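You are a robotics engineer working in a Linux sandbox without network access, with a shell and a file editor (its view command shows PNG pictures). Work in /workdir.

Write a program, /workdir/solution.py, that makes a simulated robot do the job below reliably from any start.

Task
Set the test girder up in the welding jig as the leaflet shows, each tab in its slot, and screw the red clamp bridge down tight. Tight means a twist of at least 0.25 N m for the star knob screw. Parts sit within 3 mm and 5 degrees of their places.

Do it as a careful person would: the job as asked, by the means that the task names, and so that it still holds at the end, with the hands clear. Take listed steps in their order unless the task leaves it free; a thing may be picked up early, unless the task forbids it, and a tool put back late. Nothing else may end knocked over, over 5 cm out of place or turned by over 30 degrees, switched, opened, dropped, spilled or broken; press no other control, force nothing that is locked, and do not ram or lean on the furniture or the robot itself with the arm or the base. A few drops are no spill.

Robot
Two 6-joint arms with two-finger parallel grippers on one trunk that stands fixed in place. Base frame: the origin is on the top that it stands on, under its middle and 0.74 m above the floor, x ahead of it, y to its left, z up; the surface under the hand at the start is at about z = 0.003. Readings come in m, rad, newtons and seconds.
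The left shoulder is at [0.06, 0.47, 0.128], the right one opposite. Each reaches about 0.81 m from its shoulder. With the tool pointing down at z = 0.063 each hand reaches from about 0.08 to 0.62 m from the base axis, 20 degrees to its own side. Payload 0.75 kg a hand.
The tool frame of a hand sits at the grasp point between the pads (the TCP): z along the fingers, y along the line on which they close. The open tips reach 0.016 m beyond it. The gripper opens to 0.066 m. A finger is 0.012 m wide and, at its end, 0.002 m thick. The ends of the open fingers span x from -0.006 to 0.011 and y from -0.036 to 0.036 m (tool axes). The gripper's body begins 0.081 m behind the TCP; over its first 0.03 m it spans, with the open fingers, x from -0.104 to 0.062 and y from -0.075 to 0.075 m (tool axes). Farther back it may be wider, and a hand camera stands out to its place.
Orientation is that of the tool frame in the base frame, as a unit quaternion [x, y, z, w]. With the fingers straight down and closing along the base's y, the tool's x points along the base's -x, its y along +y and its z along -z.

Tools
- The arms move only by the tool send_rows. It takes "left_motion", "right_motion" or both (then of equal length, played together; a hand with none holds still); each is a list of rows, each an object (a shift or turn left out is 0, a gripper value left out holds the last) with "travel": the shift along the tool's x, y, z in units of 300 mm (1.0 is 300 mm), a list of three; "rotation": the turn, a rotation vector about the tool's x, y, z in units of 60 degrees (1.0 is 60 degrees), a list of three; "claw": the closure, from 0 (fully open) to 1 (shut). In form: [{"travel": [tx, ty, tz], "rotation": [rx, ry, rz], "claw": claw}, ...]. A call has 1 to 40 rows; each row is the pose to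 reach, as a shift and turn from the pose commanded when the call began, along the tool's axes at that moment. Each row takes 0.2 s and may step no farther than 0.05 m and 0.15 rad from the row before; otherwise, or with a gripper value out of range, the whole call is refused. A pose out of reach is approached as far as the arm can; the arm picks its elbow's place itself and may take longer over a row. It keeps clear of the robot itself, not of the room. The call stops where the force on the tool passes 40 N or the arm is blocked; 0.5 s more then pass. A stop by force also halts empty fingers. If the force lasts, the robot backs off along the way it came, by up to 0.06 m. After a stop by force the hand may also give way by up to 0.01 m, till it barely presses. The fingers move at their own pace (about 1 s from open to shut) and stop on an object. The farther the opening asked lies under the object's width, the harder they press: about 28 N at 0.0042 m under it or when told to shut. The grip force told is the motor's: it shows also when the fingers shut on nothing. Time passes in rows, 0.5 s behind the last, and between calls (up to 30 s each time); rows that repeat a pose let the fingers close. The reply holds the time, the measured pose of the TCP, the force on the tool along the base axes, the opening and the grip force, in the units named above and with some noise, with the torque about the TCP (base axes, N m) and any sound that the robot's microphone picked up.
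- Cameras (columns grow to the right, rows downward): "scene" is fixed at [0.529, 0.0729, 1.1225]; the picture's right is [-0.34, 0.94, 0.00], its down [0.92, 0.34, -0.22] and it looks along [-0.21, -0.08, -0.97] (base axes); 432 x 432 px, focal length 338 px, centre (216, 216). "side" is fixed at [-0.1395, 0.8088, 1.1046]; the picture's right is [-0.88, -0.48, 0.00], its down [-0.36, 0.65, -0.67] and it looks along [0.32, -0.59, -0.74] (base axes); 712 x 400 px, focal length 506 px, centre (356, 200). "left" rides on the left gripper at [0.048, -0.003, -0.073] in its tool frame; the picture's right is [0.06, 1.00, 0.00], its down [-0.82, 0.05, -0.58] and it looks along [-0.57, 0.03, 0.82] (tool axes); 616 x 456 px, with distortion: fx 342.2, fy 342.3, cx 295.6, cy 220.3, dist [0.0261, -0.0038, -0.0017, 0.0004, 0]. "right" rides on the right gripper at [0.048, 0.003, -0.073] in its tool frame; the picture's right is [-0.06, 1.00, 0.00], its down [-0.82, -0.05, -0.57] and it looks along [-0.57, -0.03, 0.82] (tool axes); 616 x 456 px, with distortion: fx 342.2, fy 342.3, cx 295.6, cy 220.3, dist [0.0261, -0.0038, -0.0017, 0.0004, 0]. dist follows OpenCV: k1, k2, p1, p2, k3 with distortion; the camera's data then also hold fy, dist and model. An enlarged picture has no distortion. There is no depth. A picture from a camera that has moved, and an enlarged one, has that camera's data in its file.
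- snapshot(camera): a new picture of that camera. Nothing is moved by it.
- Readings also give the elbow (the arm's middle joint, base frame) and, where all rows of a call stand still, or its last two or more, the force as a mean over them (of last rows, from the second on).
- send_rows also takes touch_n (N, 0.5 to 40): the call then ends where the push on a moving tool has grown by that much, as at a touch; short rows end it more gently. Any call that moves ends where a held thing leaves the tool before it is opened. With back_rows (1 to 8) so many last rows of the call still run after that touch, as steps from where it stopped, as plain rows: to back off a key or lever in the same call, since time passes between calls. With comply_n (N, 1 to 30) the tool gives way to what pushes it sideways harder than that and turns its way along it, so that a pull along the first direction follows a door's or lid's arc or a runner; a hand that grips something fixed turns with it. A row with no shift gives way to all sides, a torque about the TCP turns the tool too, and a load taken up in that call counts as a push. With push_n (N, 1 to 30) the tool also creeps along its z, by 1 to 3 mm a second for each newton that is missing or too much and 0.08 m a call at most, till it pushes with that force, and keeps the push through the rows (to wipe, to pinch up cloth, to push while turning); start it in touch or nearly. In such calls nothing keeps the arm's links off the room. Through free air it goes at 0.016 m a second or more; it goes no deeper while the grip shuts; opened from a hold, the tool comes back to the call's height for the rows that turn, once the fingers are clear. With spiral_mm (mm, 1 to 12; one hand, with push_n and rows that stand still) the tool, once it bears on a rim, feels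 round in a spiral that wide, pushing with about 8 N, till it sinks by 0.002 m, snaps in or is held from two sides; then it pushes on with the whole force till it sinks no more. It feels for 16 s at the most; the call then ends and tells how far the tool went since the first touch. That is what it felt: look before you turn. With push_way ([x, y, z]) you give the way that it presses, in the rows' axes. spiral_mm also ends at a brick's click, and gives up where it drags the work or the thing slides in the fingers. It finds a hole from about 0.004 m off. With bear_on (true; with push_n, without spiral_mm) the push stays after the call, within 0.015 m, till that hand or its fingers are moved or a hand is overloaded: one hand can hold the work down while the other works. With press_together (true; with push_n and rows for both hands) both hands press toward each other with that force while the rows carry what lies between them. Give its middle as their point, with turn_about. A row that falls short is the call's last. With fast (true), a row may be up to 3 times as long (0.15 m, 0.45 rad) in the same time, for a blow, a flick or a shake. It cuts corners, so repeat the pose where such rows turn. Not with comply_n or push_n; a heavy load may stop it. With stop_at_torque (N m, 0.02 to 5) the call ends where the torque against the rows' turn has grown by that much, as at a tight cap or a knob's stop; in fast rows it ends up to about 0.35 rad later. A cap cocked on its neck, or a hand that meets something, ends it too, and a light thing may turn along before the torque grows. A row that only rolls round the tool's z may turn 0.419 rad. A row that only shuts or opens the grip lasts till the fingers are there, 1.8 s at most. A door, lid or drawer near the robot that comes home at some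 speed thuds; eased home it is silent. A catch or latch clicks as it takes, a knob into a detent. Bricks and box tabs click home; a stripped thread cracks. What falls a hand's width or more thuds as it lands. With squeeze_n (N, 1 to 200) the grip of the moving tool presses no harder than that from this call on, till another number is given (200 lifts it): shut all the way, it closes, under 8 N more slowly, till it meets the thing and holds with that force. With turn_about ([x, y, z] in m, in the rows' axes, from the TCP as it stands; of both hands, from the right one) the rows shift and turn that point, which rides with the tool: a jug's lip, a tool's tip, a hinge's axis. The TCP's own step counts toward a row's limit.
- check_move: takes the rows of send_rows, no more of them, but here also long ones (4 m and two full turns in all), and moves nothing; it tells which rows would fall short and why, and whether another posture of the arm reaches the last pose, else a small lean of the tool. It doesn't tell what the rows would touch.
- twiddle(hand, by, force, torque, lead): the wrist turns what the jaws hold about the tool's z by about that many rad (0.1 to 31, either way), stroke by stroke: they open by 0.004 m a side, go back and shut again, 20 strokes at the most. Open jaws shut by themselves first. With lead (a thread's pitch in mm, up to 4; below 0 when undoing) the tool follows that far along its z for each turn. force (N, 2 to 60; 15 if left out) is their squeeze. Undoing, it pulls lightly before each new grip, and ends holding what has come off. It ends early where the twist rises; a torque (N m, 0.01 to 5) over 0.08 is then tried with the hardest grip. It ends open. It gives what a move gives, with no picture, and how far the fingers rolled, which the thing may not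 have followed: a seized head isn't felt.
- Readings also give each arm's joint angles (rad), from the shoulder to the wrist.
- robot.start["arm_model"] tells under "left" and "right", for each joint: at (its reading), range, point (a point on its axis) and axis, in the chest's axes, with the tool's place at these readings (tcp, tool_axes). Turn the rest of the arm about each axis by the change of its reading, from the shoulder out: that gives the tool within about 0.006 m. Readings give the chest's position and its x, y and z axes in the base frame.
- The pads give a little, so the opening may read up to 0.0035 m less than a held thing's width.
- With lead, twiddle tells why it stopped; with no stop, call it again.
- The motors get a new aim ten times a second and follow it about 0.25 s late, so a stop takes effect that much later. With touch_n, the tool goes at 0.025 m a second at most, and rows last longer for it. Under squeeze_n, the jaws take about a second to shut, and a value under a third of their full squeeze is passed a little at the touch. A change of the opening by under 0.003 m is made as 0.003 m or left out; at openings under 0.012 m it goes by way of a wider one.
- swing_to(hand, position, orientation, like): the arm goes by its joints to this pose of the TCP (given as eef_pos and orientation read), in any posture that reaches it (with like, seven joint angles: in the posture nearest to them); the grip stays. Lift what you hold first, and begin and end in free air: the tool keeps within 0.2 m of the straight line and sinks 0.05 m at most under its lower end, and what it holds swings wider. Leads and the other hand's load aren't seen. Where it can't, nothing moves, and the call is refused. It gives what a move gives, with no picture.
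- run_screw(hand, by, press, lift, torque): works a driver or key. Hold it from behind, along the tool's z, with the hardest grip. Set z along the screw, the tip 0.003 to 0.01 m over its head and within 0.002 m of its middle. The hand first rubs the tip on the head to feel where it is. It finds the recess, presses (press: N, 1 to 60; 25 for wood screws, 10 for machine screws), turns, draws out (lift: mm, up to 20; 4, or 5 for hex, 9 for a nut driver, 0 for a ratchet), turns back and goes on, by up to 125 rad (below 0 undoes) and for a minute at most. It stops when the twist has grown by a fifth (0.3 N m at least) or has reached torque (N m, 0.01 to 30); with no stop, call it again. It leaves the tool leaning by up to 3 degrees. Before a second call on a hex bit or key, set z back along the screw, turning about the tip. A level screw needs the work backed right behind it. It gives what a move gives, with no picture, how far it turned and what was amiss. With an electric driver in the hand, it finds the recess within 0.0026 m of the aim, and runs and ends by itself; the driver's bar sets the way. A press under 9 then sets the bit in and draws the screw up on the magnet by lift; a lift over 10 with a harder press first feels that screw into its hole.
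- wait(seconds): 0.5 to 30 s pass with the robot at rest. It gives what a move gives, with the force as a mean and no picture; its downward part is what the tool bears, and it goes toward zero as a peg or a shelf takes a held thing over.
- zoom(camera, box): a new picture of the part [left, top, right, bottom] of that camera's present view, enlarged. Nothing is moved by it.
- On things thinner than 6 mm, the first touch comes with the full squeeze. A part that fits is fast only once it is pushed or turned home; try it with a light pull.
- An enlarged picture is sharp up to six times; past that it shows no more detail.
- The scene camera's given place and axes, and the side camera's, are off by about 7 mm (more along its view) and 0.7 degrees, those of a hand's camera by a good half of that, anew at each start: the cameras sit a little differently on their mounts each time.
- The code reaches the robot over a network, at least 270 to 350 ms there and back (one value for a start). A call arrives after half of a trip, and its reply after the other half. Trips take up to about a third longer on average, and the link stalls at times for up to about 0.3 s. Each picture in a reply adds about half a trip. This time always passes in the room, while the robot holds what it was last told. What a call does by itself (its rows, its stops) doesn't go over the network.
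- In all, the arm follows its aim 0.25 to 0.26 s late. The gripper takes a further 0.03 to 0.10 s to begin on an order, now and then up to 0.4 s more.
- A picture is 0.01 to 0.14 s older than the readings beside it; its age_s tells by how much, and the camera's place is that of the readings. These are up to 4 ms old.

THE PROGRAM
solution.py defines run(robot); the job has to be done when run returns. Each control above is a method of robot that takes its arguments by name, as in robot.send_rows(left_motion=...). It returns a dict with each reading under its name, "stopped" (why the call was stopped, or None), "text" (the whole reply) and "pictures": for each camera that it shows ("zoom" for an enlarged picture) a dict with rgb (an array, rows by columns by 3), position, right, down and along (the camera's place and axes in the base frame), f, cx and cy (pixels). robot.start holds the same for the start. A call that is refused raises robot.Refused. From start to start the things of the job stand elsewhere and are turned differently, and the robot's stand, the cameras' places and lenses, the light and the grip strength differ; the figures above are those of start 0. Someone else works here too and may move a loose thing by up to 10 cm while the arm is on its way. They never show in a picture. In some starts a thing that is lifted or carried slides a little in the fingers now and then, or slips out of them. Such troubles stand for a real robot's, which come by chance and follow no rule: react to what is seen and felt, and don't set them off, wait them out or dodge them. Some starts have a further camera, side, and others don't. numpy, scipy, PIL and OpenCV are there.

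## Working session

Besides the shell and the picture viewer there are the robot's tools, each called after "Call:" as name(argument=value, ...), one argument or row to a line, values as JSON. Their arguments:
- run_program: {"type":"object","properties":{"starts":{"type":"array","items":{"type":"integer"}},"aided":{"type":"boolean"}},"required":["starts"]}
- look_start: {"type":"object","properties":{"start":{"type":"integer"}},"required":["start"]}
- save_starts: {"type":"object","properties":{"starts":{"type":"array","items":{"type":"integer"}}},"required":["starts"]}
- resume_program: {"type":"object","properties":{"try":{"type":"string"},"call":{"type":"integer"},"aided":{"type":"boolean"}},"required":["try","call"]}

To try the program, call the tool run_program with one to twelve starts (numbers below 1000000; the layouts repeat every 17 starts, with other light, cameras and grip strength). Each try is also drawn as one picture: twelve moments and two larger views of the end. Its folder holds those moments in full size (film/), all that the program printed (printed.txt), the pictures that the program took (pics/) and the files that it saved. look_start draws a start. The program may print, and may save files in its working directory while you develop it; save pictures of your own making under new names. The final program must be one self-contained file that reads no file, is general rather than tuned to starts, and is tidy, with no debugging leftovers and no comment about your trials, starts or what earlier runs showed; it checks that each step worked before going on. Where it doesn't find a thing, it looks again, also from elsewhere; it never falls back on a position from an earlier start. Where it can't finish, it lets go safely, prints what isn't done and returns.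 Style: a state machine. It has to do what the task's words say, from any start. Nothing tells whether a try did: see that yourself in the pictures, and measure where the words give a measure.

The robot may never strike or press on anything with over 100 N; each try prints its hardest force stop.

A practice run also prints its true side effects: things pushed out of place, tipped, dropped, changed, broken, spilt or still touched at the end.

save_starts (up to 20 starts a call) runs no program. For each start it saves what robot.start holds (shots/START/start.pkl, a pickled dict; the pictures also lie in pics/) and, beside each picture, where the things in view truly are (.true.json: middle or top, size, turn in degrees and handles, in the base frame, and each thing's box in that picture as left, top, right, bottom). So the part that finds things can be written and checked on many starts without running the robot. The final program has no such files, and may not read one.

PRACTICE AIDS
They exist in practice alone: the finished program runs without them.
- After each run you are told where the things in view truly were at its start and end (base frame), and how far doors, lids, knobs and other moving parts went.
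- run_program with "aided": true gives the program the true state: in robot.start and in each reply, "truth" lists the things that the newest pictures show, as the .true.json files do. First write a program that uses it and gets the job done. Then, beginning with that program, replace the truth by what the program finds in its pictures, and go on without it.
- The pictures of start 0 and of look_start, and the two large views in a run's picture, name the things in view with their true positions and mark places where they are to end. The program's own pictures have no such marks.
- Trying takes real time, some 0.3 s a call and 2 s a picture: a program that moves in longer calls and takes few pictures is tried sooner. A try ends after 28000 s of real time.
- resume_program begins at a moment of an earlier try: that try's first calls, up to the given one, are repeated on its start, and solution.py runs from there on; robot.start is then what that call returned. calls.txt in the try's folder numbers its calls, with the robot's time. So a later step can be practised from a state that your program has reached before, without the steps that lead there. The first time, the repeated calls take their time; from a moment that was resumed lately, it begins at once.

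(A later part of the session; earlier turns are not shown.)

```bash
cd /workdir; cat dev/mini.py dev/util.py dev/pm.py dev/mont.py dev/t19.py; cat solution.py
```

```text
"""Small motion helper for measuring runs."""
import sys,pickle,time
sys.path.insert(0,'/workdir/src')
from a_geom import *
DOWN=np.diag([-1.,1,-1])
def ori(yaw=0,pitch=0,roll=0):
    return rot(Z*yaw*DEG)@DOWN@rot(Y*pitch*DEG)@rot(X*roll*DEG)
class Mini:
    def __init__(s,robot):
        s.r=robot; st=robot.start; s.LOG=[]
        s.C={h:Chain(st['arm_model'][h],np.array(st['chest position'])) for h in HANDS}
        s.cmd={h:read_pose(st,h) for h in HANDS}; s.last=st
    def send(s,h,poses,tag='move',claw=None,**kw):
        T0=s.cmd[h]; rows=[]
        for T in poses:
            D=inv(T0)@T
            rows.append(dict(travel=list(D[:3,3]/0.3),rotation=list(rotvec(D[:3,:3])/(np.pi/3))))
            if claw is not None: rows[-1]['claw']=claw
        r=s.r.send_rows(**{h+'_motion':rows},**kw)
        s.cmd[h]=poses[-1]; s.last=r
        if r['stopped'] or 'out of reach' in r['text']:
            s.cmd[h]=read_pose(r,h); print('!',len(s.LOG),r['stopped'],[l for l in r['text'].split('\n') if 'reach' in l])
        s.LOG.append((tag,h,s.cmd[h],r))
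        return r
    def line(s,h,T,step=0.03,**kw):
        g=gap(s.cmd[h],T); n=int(max(norm(g[:3])/step,norm(g[3:])/0.12))+1
        return s.send(h,[blend(s.cmd[h],T,min(i/n,1)) for i in range(1,n+2)],**kw)
    def joint(s,h,T,tag='move',**kw):
        c=s.C[h]; qa=c.inverse(s.cmd[h]); q=c.inverse(T); m=2
        while True:
            P=[c.forward(qa+(q-qa)*i/m) for i in range(m+1)]
            G=np.array([gap(a,b) for a,b in zip(P,P[1:])])
            if np.linalg.norm(G[:,:3],axis=1).max()<0.045 and np.linalg.norm(G[:,3:],axis=1).max()<0.14: break
            m+=1
        P=P[1:]+[P[-1]]
        while P:
            r=s.send(h,P[:40],tag,**kw); P=P[40:]
        return r
    def claw(s,h,w,**kw): return s.send(h,[s.cmd[h]],'claw',claw=float(np.clip(1-w/0.066,0,1)),**kw)
    def snap(s,h):
        r=s.r.snapshot(camera=h); s.LOG.append(('snap',h,s.last,r)); return r
    def zoom(s,h,box):
        r=s.r.zoom(camera=h,box=[int(b) for b in box]); s.LOG.append(('zoom',h,s.last,r)); return r
    def look(s,h,point,dist,R):
        return pose(np.array(point)-R@unit([-0.3,0,0.95])*dist-R@[0.048,0,-0.073],R)
    def save(s): pickle.dump(s.LOG,open('log.pkl','wb'))
def true2read(m,h,T):
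    x=pickle.load(open('/workdir/dev/kin3.pkl','rb')); o=x[4+26*(h=='right'):][:26]; c=m.C[h]
    T=inv(nudged(np.eye(4),np.r_[o[18:21]*MM,o[21:23]*DEG,0],c.shoulder))@T
    return c.forward(c.inverse(T)-o[:6]*DEG)
def reach(m,h,T,n=2,**kw):
    G=true2read(m,h,T); m.line(h,G,**kw)
    for i in range(n):
        g=gap(read_pose(m.last,h),G)
        if norm(g[:3])<1.5e-3: break
        m.line(h,nudged(m.cmd[h],g),**kw)
    return gap(read_pose(m.last,h),G)
import sys,pickle,glob,json; sys.path[:0]=['/workdir/src','/workdir/dev']
from d_vision import *
from mont import mont
np.set_printoptions(precision=2,suppress=True,linewidth=170)
def draw(view,bodies,others=(),scale=2,colour=(0,255,0),im=None,box=None):
    if im is None: im=cv2.resize(np.clip(view.rgb[:,:,::-1],0,255).astype(np.uint8),None,fx=scale,fy=scale,interpolation=cv2.INTER_CUBIC)
    e=Edges(view,bodies,others)
    if len(e.points):
        e.search(3); b,_=e.match(np.zeros(len(e.points)),1.2)
        for p,q in zip(e.pixels,b):
            c=tuple(int(round(x*16)) for x in (p+0.5)*scale-0.5)
            cv2.circle(im,c,14,colour if q>0.35 else (255,0,255),-1,cv2.LINE_AA,4)
    return im
def rectify(view,T,xs,ys,res=8):
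    gx,gy=np.meshgrid(np.arange(xs[0],xs[1],1/res),np.arange(ys[0],ys[1],1/res))
    px=view.project(apply(T,np.stack([gx,gy,0*gx],-1)*MM)).astype(np.float32)
    return cv2.remap(view.rgb,px[...,0],px[...,1],cv2.INTER_CUBIC)
def snaps(run):
    return [(tag,h,r0,r['pictures'][h if tag=='snap' else 'zoom']) for tag,h,r0,r in pickle.load(open(f'/workdir/runs/{run}/log.pkl','rb')) if tag in('snap','zoom')]
from scipy.spatial import cKDTree
def bundle(build,P,free,views,rounds=4,cov=None,reach=(5,4,3,3,3,3,3,3),quiet=False,others=()):
    """build(P)->list of bodies; refines P[free] and the views' poses."""
    cov=spread(5,2) if cov is None else cov
    for it in range(rounds):
        B=build(P); Bs=[build({**P,k:P[k]+0.01}) for k in free]
        H=np.eye(len(free))/4.0; g=np.zeros(len(free)); keep=[]
        for v in views:
            e=Edges(v,B,others)
            if len(e.points)<10: continue
            e.search(reach[it]); borne,target=e.match(np.zeros(len(e.points)),reach[it]/2.5)
            A=np.zeros((len(e.points),len(free)))
            for j,B2 in enumerate(Bs):
                pts=np.vstack([apply(b.pose,b.shape.outline(apply(inv(b.pose),v.eye))[:,:3]) for b in B2])
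                d,i=cKDTree(pts).query(e.points); A[:,j]=np.where(d<1e-4,((pts[i]-e.points)*e.pull).sum(1)/0.01,0)
            piv=e.points.mean(0); S=e.slopes(piv); w=e.weight*borne/0.5
            Hc=np.linalg.inv(repivot(cov,v.eye,piv) )+S.T@(S*w[:,None]); Hci=np.linalg.inv(Hc); Hx=S.T@(A*w[:,None]); gc=S.T@(w*target)
            H+=A.T@(A*w[:,None])-Hx.T@Hci@Hx; g+=A.T@(w*target)-Hx.T@Hci@gc
            keep.append((v,piv,Hci,Hx,gc,(e.weight@borne)/e.weight.sum()))
        dp=np.linalg.solve(H,g) if free else g
        for k,d in zip(free,dp): P[k]+=d
        for v,piv,Hci,Hx,gc,_ in keep:
            v.pose=inv(nudged(np.eye(4),Hci@(gc-Hx@dp),piv))@v.pose
    sd=np.sqrt(np.diag(np.linalg.inv(H))) if free else []
    if not quiet: print(' '.join('%s=%.2f(%.2f)'%(k,P[k],s) for k,s in zip(free,sd))); print('support',np.array([k[-1] for k in keep]))
    return P
def grid(im,xs,ys,res,step=10):
    im=np.clip(im[:,:,::-1],0,255).astype(np.uint8).copy()
    for x in range(int(np.ceil(xs[0]/step))*step,int(xs[1]),step):
        u=int((x-xs[0])*res); cv2.line(im,(u,0),(u,8),(0,0,255),1)
        if x%(2*step)==0: cv2.putText(im,str(x),(u-10,20),0,0.35,(0,0,255),1)
        for y in range(int(np.ceil(ys[0]/step))*step,int(ys[1]),step): cv2.circle(im,(u,int((y-ys[0])*res)),1,(0,0,255),-1)
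    for y in range(int(np.ceil(ys[0]/step))*step,int(ys[1]),step):
        if y%(2*step)==0: cv2.putText(im,str(y),(0,int((y-ys[0])*res)+4),0,0.35,(0,0,255),1)
    return im
def filepic(f):
    p=json.load(open(f[:-4]+'.json')); p['rgb']=cv2.imread(f)[:,:,::-1]; return p
def fingers0(view,T,w):
    out=[]
    for sg in(1,-1):
        s=Shape(); s.solid([(x,sg*(w*500+y),16) for x in(-7,7) for y in(-1,3)]+[(x,sg*(w*500+y),-30) for x in(-14,14) for y in(0,32)]+[(x,sg*(w*500+y),-75) for x in(-22,22) for y in(0,40)])
        out.append(Body(s.done(),view.pose@inv(view.given)@T))
    return out
def grav(c,q):
    T,p,a=c.frames(q); out=np.zeros(6)
    for m,pt,n in((0.8,(p[1]+p[2])/2,2),(0.7,(p[2]+p[3])/2,3),(0.9,p[4]+T[:3,2]*0.09,6)):
        out[:n]+=(np.cross(pt-p[:n],-Z*9.8*m)*a[:n]).sum(1)
    return out
_d=pickle.load(open('/workdir/shots/3/start.pkl','rb'))
C3={h:Chain(_d['arm_model'][h],np.array(_d['chest position'])) for h in HANDS}
def view3(h,r,p):
    """start 3 picture with the offline calibration"""
    x=pickle.load(open('/workdir/dev/kin3.pkl','rb')); v=View(p); c=C3[h]; T=read_pose(r,h); q=c.inverse(T); M=inv(T)@v.given
    o=x[4+26*(h=='right'):][:26]
    T=nudged(c.forward(q+o[:6]*DEG+o[12:18]*grav(c,q)*DEG),np.r_[o[18:21]*MM,o[21:23]*DEG,0],c.shoulder)
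    v.tool=T; v.mount=nudged(M,np.r_[o[6:9]*MM,o[9:12]*DEG]); v.pose=T@v.mount; v.w=r[h+'_gripper_width']
    v.blind=[]
    for b in fingers0(v,np.eye(4),v.w): v.blind.append(Body(b.shape,T))
    return v
from util import *
def m_jig():
    s=Shape()
    s.box((-85,85),(-160,160),(-30,0),weight=0); s.slot(0,0,0,170,320)
    for x in (-50,0,50):
        for y in (-125,-75,-25,25,75,125):
            p=YELLOW if (x==0 and abs(y)==125) or (x and abs(y)==75) else GREEN if (x,y)==(50,-125) else None
            if p: s.mark((x,y,.2),13.05,p); s.mark((x,y,.2),8.1,p,False)
            else: s.mark((x,y,0),7.85,weight=0.5)
        if x: s.mark((x,0,.2),9.05,YELLOW); s.mark((x,0,.2),5,YELLOW,False)
    return s.done()
JIG=m_jig()
def m_rack(P):
    s=Shape(PLAIN,4)
    s.box((P['rx0'],P['rx1']),(-P['ry'],P['ry']),(0,5))
    for sg in(-1,1):
        s.box((P['lx0'],P['lx1']),sorted((sg*P['ly0'],sg*P['ly1'])),(5,20))
        s.box(sorted((159+sg*P['wx0'],159+sg*P['wx1'])),(-P['wy'],P['wy']),(5,P['wz']))
        for y in(-113,-68,-23,22,67,112):
            e=0.5 if y<-50 else 0
            s.box((226-P['hx'],226+P['hx']),sorted((y+.5+sg*(P['hy0']+e),y+.5+sg*(P['hy1']+e))),(5,P['hz']))
        for x in(P['bx0'],P['bx1']): s.mark((x,sg*P['by'],5.5),P['br'])
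    return s.done()
def m_bf(P):
    s=Shape(); s.box((-P['fw'],P['fw']),(-P['fl'],P['fl']),(0,6))
    for sg in(-1,1):
        s.slot(0,sg*P['swy'],6,P['sww'],P['swl']); s.slot(0,sg*P['sey'],6,P['sel'],P['sew'])
        for x in(-1,1): s.slot(x*P['ssx'],sg*P['ssy'],6,P['ssl'],P['ssw'])
    return s.done()
def m_tf(P):
    s=Shape(); s.box((-P['fw'],P['fw']),(-P['fl'],P['fl']),(0,6))
    for sg in(-1,1): s.slot(0,sg*P['swy'],6,P['stw'],P['stl'])
    return s.done()
def m_web(P):
    s=Shape(); s.box((-P['wt'],P['wt']),(-P['wl'],P['wl']),(0,P['wh']))
    for sg in(-1,1): s.box((-2,2),(sg*45-10,sg*45+10),(P['wh'],P['wh']+5),weight=0)
    return s.done()
def m_st(P):
    s=Shape(); s.box((-P['sw'],P['sw']),(-P['st'],P['st']),(0,P['sh'])); return s.done()
def m_en(P):
    s=Shape(); s.box((-P['ew'],P['ew']),(-P['et'],P['et']),(0,P['eh'])); return s.done()
def m_block(P):
    s=Shape(PLAIN,4)
    s.box((P['kx0'],P['kx1']),(P['ky0'],P['ky1']),(0,P['kz0'])); s.box((P['kx1'],P['kx2']),(P['ky0'],P['ky1']),(0,P['kz1']))
    for y in(0,-75,-150):
        for x in(P['kh0'],P['kh1']): s.mark((x,y,P['kz0']),P['kr'])
        if y: s.mark((0,y,P['kz1']),P['kr2'])
    for y in(P['kb0'],P['kb1']): s.mark((P['kbx'],y,P['kz0']+.5),6.3)
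    return s.done()
def m_disc(P):
    s=Shape(YELLOW,2); r=P['dr']; h=P['dh']
    s.lathe([(r-P['dc2'],0),(r,P['dc2']),(r,h-P['dcz']),(r-P['dcr'],h)]); s.mark((0,0,h),P['ddot'],YELLOW,False)
    s.lathe([(P['ds']-1.5,h-34),(P['ds'],h-32.5),(P['ds'],0)],paint=PLAIN)
    return s.done()
def m_stud(P):
    s=Shape(YELLOW,2)
    s.lathe([(P['ds']-1.5,-18),(P['ds'],-16.5),(P['ds'],0)]); s.lathe([(P['uc'],0),(P['uc'],P['uch'])]); s.lathe([(P['un'],P['uch']),(P['un'],P['uh0'])])
    s.lathe([(P['ur'],P['uh0']),(P['ur'],P['uh']-P['ucz']),(P['ur']-P['ucz'],P['uh'])]); s.mark((0,0,P['uh']),P['udot'],GREEN)
    return s.done()
def m_bridge(P):
    s=Shape(RED); w=P['gw']
    s.box((-P['gl'],P['gl']),(-w,w),(P['gz'],P['gh']))
    for sg in(-1,1):
        s.box(sorted((sg*P['gi'],sg*P['gl'])),(-w,w),(0,P['gz']))
        s.box(sorted((sg*P['gu0'],sg*P['gu1'])),(-P['guw'],P['guw']),(P['guz'],P['gz']))
        s.mark((sg*50,0,P['gh']),P['ghr'],RED,False)
    return s.done()
def m_screw(P):
    s=Shape(BLACK,2)
    s.lathe([(P['cs']-1,-P['cl']),(P['cs'],1-P['cl']),(P['cs'],0)],paint=PLAIN); s.lathe([(P['ch'],0),(P['ch'],P['chz'])])
    s.lathe([(P['ck'],P['chz']),(P['ck'],P['ckz']-1.5),(P['ck']-1.5,P['ckz'])])
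    return s.done()
P0=dict(rx0=-45,rx1=255,ry=135,lx0=-38,lx1=128,ly0=62,ly1=74,wx0=3,wx1=10,wy=90,wz=15,hx=15,hy0=3,hy1=9,hz=17,bx0=-32,bx1=125,by=122,br=6.5,
 fw=28,fl=103,swy=45,sww=5.8,swl=20.8,sey=96,sel=30.8,sew=6.8,ssx=15.5,ssy=28,ssl=12.8,ssw=5.8,stw=5.8,stl=20.8,wt=2.5,wl=92.5,wh=60,sw=12,st=2.5,sh=59.5,ew=28,et=3,eh=60,
 kx0=-187,kx1=-37,kx2=33,ky0=-187,ky1=37,kz0=24,kz1=44,kh0=-152,kh1=-77,kr=8,kr2=5,kb0=25,kb1=-175,kbx=-114,
 dr=21.5,dh=16,dc2=0.8,dcz=3,dcr=3,ddot=6,ds=7.5,uc=13,uch=5,un=8,uh0=28,ur=12,uh=46,ucz=1.5,udot=8,
 gw=12,gl=74,gz=72,gh=85,gi=64,gu0=29,gu1=39,guw=8,guz=67,ghr=5.5,cs=4.5,cl=100,ch=10,chz=10,ck=20,ckz=24)
import cv2,sys,glob,numpy as np,os
def mont(ims,out,cols=2,w=None,labels=None):
    if w: ims=[cv2.resize(i,(w,int(i.shape[0]*w/i.shape[1])),interpolation=cv2.INTER_AREA if w<i.shape[1] else cv2.INTER_CUBIC) for i in ims]
    H=max(i.shape[0] for i in ims); W=max(i.shape[1] for i in ims)
    rows=(len(ims)+cols-1)//cols
    o=np.zeros((H*rows,W*cols,3),np.uint8)
    for k,i in enumerate(ims):
        y,x=k//cols*H,k%cols*W
        o[y:y+i.shape[0],x:x+i.shape[1]]=i
        if labels: cv2.putText(o,labels[k],(x+3,y+H-6),0,0.5,(0,255,255),1)
    cv2.imwrite(out,o)
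if __name__=='__main__':
    out,cols,w=sys.argv[1],int(sys.argv[2]),int(sys.argv[3])
    fs=sys.argv[4:]
    mont([cv2.imread(f) for f in fs],out,cols,w or None,[os.path.basename(f)[:-4] for f in fs])
from pm import *
def tiles(n):
    L=pickle.load(open(glob.glob(f'/workdir/runs/0[01][08]_start{n}/log.pkl')[0],'rb'))
    return [e[3]['pictures']['scene' if e[0]=='snap' else 'zoom'] for e in L if e[0] in('snap','zoom')],L
if __name__=='__main__':
  ims=[]
  for n in range(17,33):
    T,_=tiles(n); out=None; R=((-760,330),(-80,720)); res=0.85
    for p in T:
        v=View(p); F=pose([0,0,0.02],np.column_stack([Y,X,-Z])); im=rectify(v,F,*R,res); v.rgb=np.ones_like(v.rgb); m=rectify(v,F,*R,res)>0.999
        out=im if out is None else np.where(m,im,out)
    ims.append(cv2.putText(grid(out,*R,res,100),str(n-17),(30,50),0,1,(0,255,0),2))
  mont(ims[:6],'dev/a.png',2); mont(ims[6:12],'dev/b.png',2); mont(ims[12:],'dev/c.png',2)
import sys,time
sys.path[:0]=['/workdir/dev','/workdir/src']
from mini import *
from d_vision import View
def probe(m,h,poses):
    T0=m.cmd[h]; rows=[]
    for T in poses:
        D=inv(T0)@T; rows.append(dict(travel=list(D[:3,3]/0.3),rotation=list(rotvec(D[:3,:3])/(np.pi/3))))
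    r=m.r.check_move(**{h+'_motion':rows}); return r
def run(robot):
    t0=time.time(); m=Mini(robot); f=open('out.txt','w')
    for h,s in (('left',1),('right',-1)):
        c=m.C[h]; a=s*62*DEG
        m.joint(h,pose([0.06+0.3*np.cos(a),s*0.47+0.3*np.sin(a),0.25],ori(s*62)))
    v=View(m.snap('scene')['pictures']['scene'])
    for x in (0.1,0.45):
        for y in (-0.55,-0.2,0.15,0.5):
            c=np.clip(v.project(np.array([x,y,0.])),72,360)
            m.zoom('scene',np.r_[c-72,c+72])
    m.LOG.append(('start',None,None,robot.start))
    m.save(); print(time.strftime('%H:%M:%S',time.gmtime(t0)),round(time.time()-t0),'side' in robot.start['pictures'])
    h='right'
    for a in (76,77,78,80,85,90,95,100,110,130,160):
        T=pose([0.06+0.3*np.cos(a*DEG),-0.47+0.3*np.sin(a*DEG),0.2],ori(a))
        print(a,probe(m,h,[T])['text'],file=f)
    for a in (90,):
        T=pose([0.06+0.3*np.cos(a*DEG),-0.47+0.3*np.sin(a*DEG),0.2],ori(a))
        try: print(robot.swing_to(hand=h,position=list(T[:3,3]),orientation=list(Rotation.from_matrix(T[:3,:3]).as_quat()))['text'],file=f)
        except robot.Refused as e: print('refused',e,file=f)
```

View /workdir/start0/pics/000_side.png

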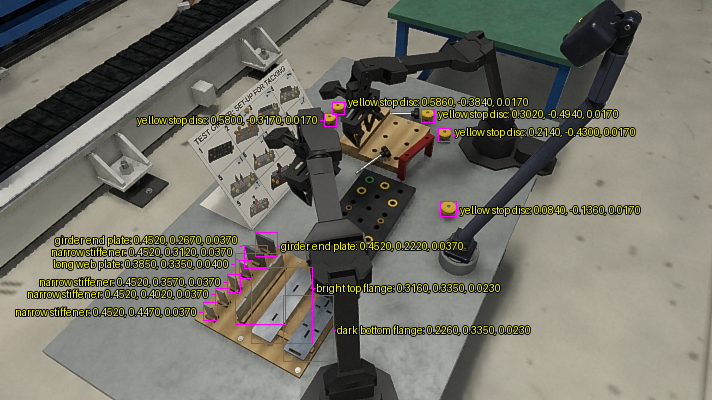

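```bash
cd /workdir; python dev/t19.py; cat dev/t16.py; cat dev/t17.py; cat dev/t20.py dev/t21.py
```

```text
from pm import *
from scipy.optimize import least_squares
S=snaps('006_start3')
P=pickle.load(open('dev/P2.pkl','rb')); P['kz0']=26; P['kz1']=46
BL=m_block(P)
def fing(w,T):
    out=[]
    for sg in(1,-1):
        s=Shape(BLACK,1.5); s.solid([(0,0,-200),(1,0,-200),(0,1,-200),(0,0,-201)]); m=np.array([1,sg,1])
        for (a,b),inw in zip([([-.96,-.09,15.82],[7,-.05,15.82]),([-.96,-.09,15.82],[-17.89,4.68,-30]),([8.92,1.64,15.82],[15.09,15.04,-15])],([0,0,-1],[1,1,0],[-1,-1,0])):
            f=unit([1,0,-1]); s.edge(np.array(a)*m,np.array(b)*m,f,f,np.array(inw)*m)
        out.append(Body(s.done(),T@pose(Y*sg*w/2)))
    return out
D=[]
J=pose([.278,.05,.03])
for i,(tag,h,r,p) in enumerate(S):
    if tag!='snap' or i<14: continue
    v=view3(h,r,p); v.pose=pose([.0014,.001,0])@v.pose
    f=align(v,[Body(JIG,J)],[],J[:3,3],spread(3,.5))
    if f.amount<60: continue
    T=read_pose(r,h); q=C3[h].inverse(T); M=inv(T)@v.given
    est=f.unmoved(v.pose)
    v.pose=M; v.blind=[]; g=align(v,fing(v.w,np.eye(4)),[],v.eye,spread(3,.25)); s=gap(M,g.unmoved(M))
    D.append((h,q,M,est,np.linalg.cholesky(np.linalg.inv(f.cov+spread(.1,.02))).T,grav(C3[h],q),np.r_[s[:3]/MM,s[3:]/DEG],i))
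pickle.dump(D,open('dev/D16.pkl','wb'))
for h in HANDS:
    A=np.array([d[6] for d in D if d[0]==h]); print(h,len(A),np.median(A,0),A.std(0)); print(np.array([d[1] for d in D if d[0]==h]).std(0))
from pm import *
from scipy.optimize import least_squares
D=pickle.load(open('dev/D16.pkl','rb')); J=pose([.278,.05,.03])
FM={'left':np.array([4.3,2.2,-.13,-.05,.37,-.13]),'right':np.array([1.07,-.37,-1.4,.3,.15,-.08])}
for h in HANDS:
  E=[d for d in D if d[0]==h]; c=C3[h]
  for name,sm,ss,st in (('free',1,1,0),('fixed',0,1,0),('fixed+tool',0,1,1),('fixed nosag',0,0,0),('free nosag',1,0,0)):
    sd=np.r_[[3]*5,6,np.array([3]*3+[.5]*3)*sm,np.array([0,.5,.5,1,1,0])*ss,3,3,3,.5,.5,np.array([2,2,2,1,1])*st]
    def res(u,raw=False):
        o=u*sd; R=[]
        for _,q,M,est,L,g,_,_ in E:
            T=c.forward(q+o[:6]*DEG+o[12:18]*g*DEG); T=nudged(T,np.r_[o[18:21]*MM,o[21:23]*DEG,0],c.shoulder)@nudged(np.eye(4),np.r_[o[23:26]*MM,o[26:28]*DEG,0])
            m=FM[h]+o[6:12]; cam=T@nudged(M,np.r_[m[:3]*MM,m[3:]*DEG]); e=gap(J,cam@inv(est)@J)
            R.append(np.r_[e[:3]/MM,e[3:]/DEG] if raw else L@e)
        return np.array(R) if raw else np.r_[np.ravel(R),u]
    s=least_squares(res,np.zeros(28)); o=s.x*sd; sg=np.sqrt(np.diag(np.linalg.inv(s.jac.T@s.jac)))*sd
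    print(h,name,'chi2 %.0f/%d'%(2*s.cost,6*len(E)),res(s.x,True).std(0)); print('   q',o[:6],'m',o[6:12],'±',sg[6:9],'sag',o[13:17],'base',o[18:23],'tool',o[23:])
from pm import *
from t19 import tiles
P=dict(pickle.load(open('dev/P1.pkl','rb')))
print({k:round(v,1) for k,v in P.items() if k in 'jx jy jz rx0 rx1 ry lx0 lx1 ly0 ly1 wx1 wy wz hx hy1 hz bx0 bx1 by br x2 x3 x4'.split()})
S=snaps('006_start3'); V=[view3(*S[i][1:]) for i in list(range(38,46))]
P.update(fw=28,fl=103)
o=np.array([0.226,0.385,0]); at=lambda x,y,z:pose(o+np.array([x,y,z])*MM)
B=[Body(JIG,pose([.278,.05,.03])),Body(m_bf(P),at(0,0,20)),Body(m_tf(P),at(89.5,0,20))]
for v in V:
    v.pose=pose([.0014,.001,0])@v.pose
    f=align(v,B,[],v.tool[:3,3],spread(2,0.25)); v.pose=f.unmoved(v.pose); print(round(f.support,2),f.step[:3]*1000,f.step[3:]/DEG)
P.update(wt=2.5,wl=92.5,wh=60,sw=12,st=2.5,sh=59,ew=28,et=3,eh=60)
st,en=m_st(P),m_en(P)
B+=[Body(m_web(P),at(159,0,10))]+[Body(st,at(226,y,10)) for y in(-23,22,67,112)]+[Body(en,at(226,y,10)) for y in(-113,-68)]
ims=[draw(V[i],B,scale=1) for i in (0,2,4,5,6,7)]
T,_=tiles(20)
v=View(T[8]); v2=View(T[4])
mont(ims,'dev/a.png',3)
pickle.dump([v.pose for v in V],open('dev/V3.pkl','wb'))
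from pm import *
from t19 import tiles
P=dict(pickle.load(open('dev/P1.pkl','rb')))
S=snaps('006_start3'); V=[view3(*S[i][1:]) for i in list(range(38,46))]
for v,p in zip(V,pickle.load(open('dev/V3.pkl','rb'))): v.pose=p
o=np.array([0.226,0.385,0]); at=lambda x,y,z:pose(o+np.array([x,y,z])*MM)
for i,pts in ((0,[(53,57),(528,41),(76,79),(504,65),(133,312)]),(2,[(487,186)]),(4,[(115,24),(469,15),(130,196),(420,196)]),(5,[(357,33),(128,64)]),(6,[(188,51)])):
    print(i,((V[i].on_level(pts,.005)-o)*1000).round()[:,:2].tolist())
P.update(wt=2.5,wl=92.5,wh=60,sw=12,st=2.5,sh=59,ew=28,et=3,eh=60,fw=28,fl=103,rx0=-39,rx1=260,ry=136,bx0=-26,bx1=128,by=123,br=6.3,lx0=-31,lx1=120,x2=89.5,x3=159,x4=226,z3=10)
def build(P):
    st,en=m_st(P),m_en(P)
    return [Body(JIG,pose([.278,.05,.03])),Body(m_rack(P),at(0,0,0)),Body(m_bf(P),at(0,0,20)),Body(m_tf(P),at(P['x2'],0,20)),Body(m_web(P),at(P['x3'],0,10))]+\
      [Body(st,at(P['x4'],y,10)) for y in(-23,22,67,112)]+[Body(en,at(P['x4'],y,10)) for y in(-113,-68)]
bundle(build,P,'rx0 rx1 ry lx0 lx1 ly0 ly1 wx1 wy wz hx hy1 hz bx0 bx1 by br wh sh eh x2 x3 x4 sww swl sew sel ssl ssw'.split(),V,4,cov=spread(.5,0.1),reach=(6,4,3,3))
# leaflet
S=snaps('006_start3'); v=view3(*S[62][1:]); print('leaflet')
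T,_=tiles(20); v=View(T[0])
f=align(v,[Body(JIG,pose([.278,.05,.03]))],[],v.eye,spread(7,.6)); print(f.support); G=f.unmoved(v.pose)@inv(v.pose)
ims=[]
F=yawed([0.508,-0.013,0],2*DEG)@pose(turn=np.column_stack([-Y,-unit([157,0,252]),np.cross(-Y,-unit([157,0,252]))]))
for p in (T[0],T[6],T[7]):
    v=View(p); v.pose=G@v.pose; ims.append(grid(rectify(v,F,(-240,240),(-330,30),1.8),(-240,240),(-330,30),1.8,20))
d=pickle.load(open('shots/3/start.pkl','rb')); v=View(d['pictures']['side']); f=align(v,[Body(JIG,pose([.278,.05,.03])),Body(m_rack(P),at(0,0,0))],[],v.eye,spread(7,.6)); print(f.support); v.pose=f.unmoved(v.pose)
ims.append(grid(rectify(v,F,(-240,240),(-330,30),1.8),(-240,240),(-330,30),1.8,20))
mont(ims,'dev/a.png',2)
```

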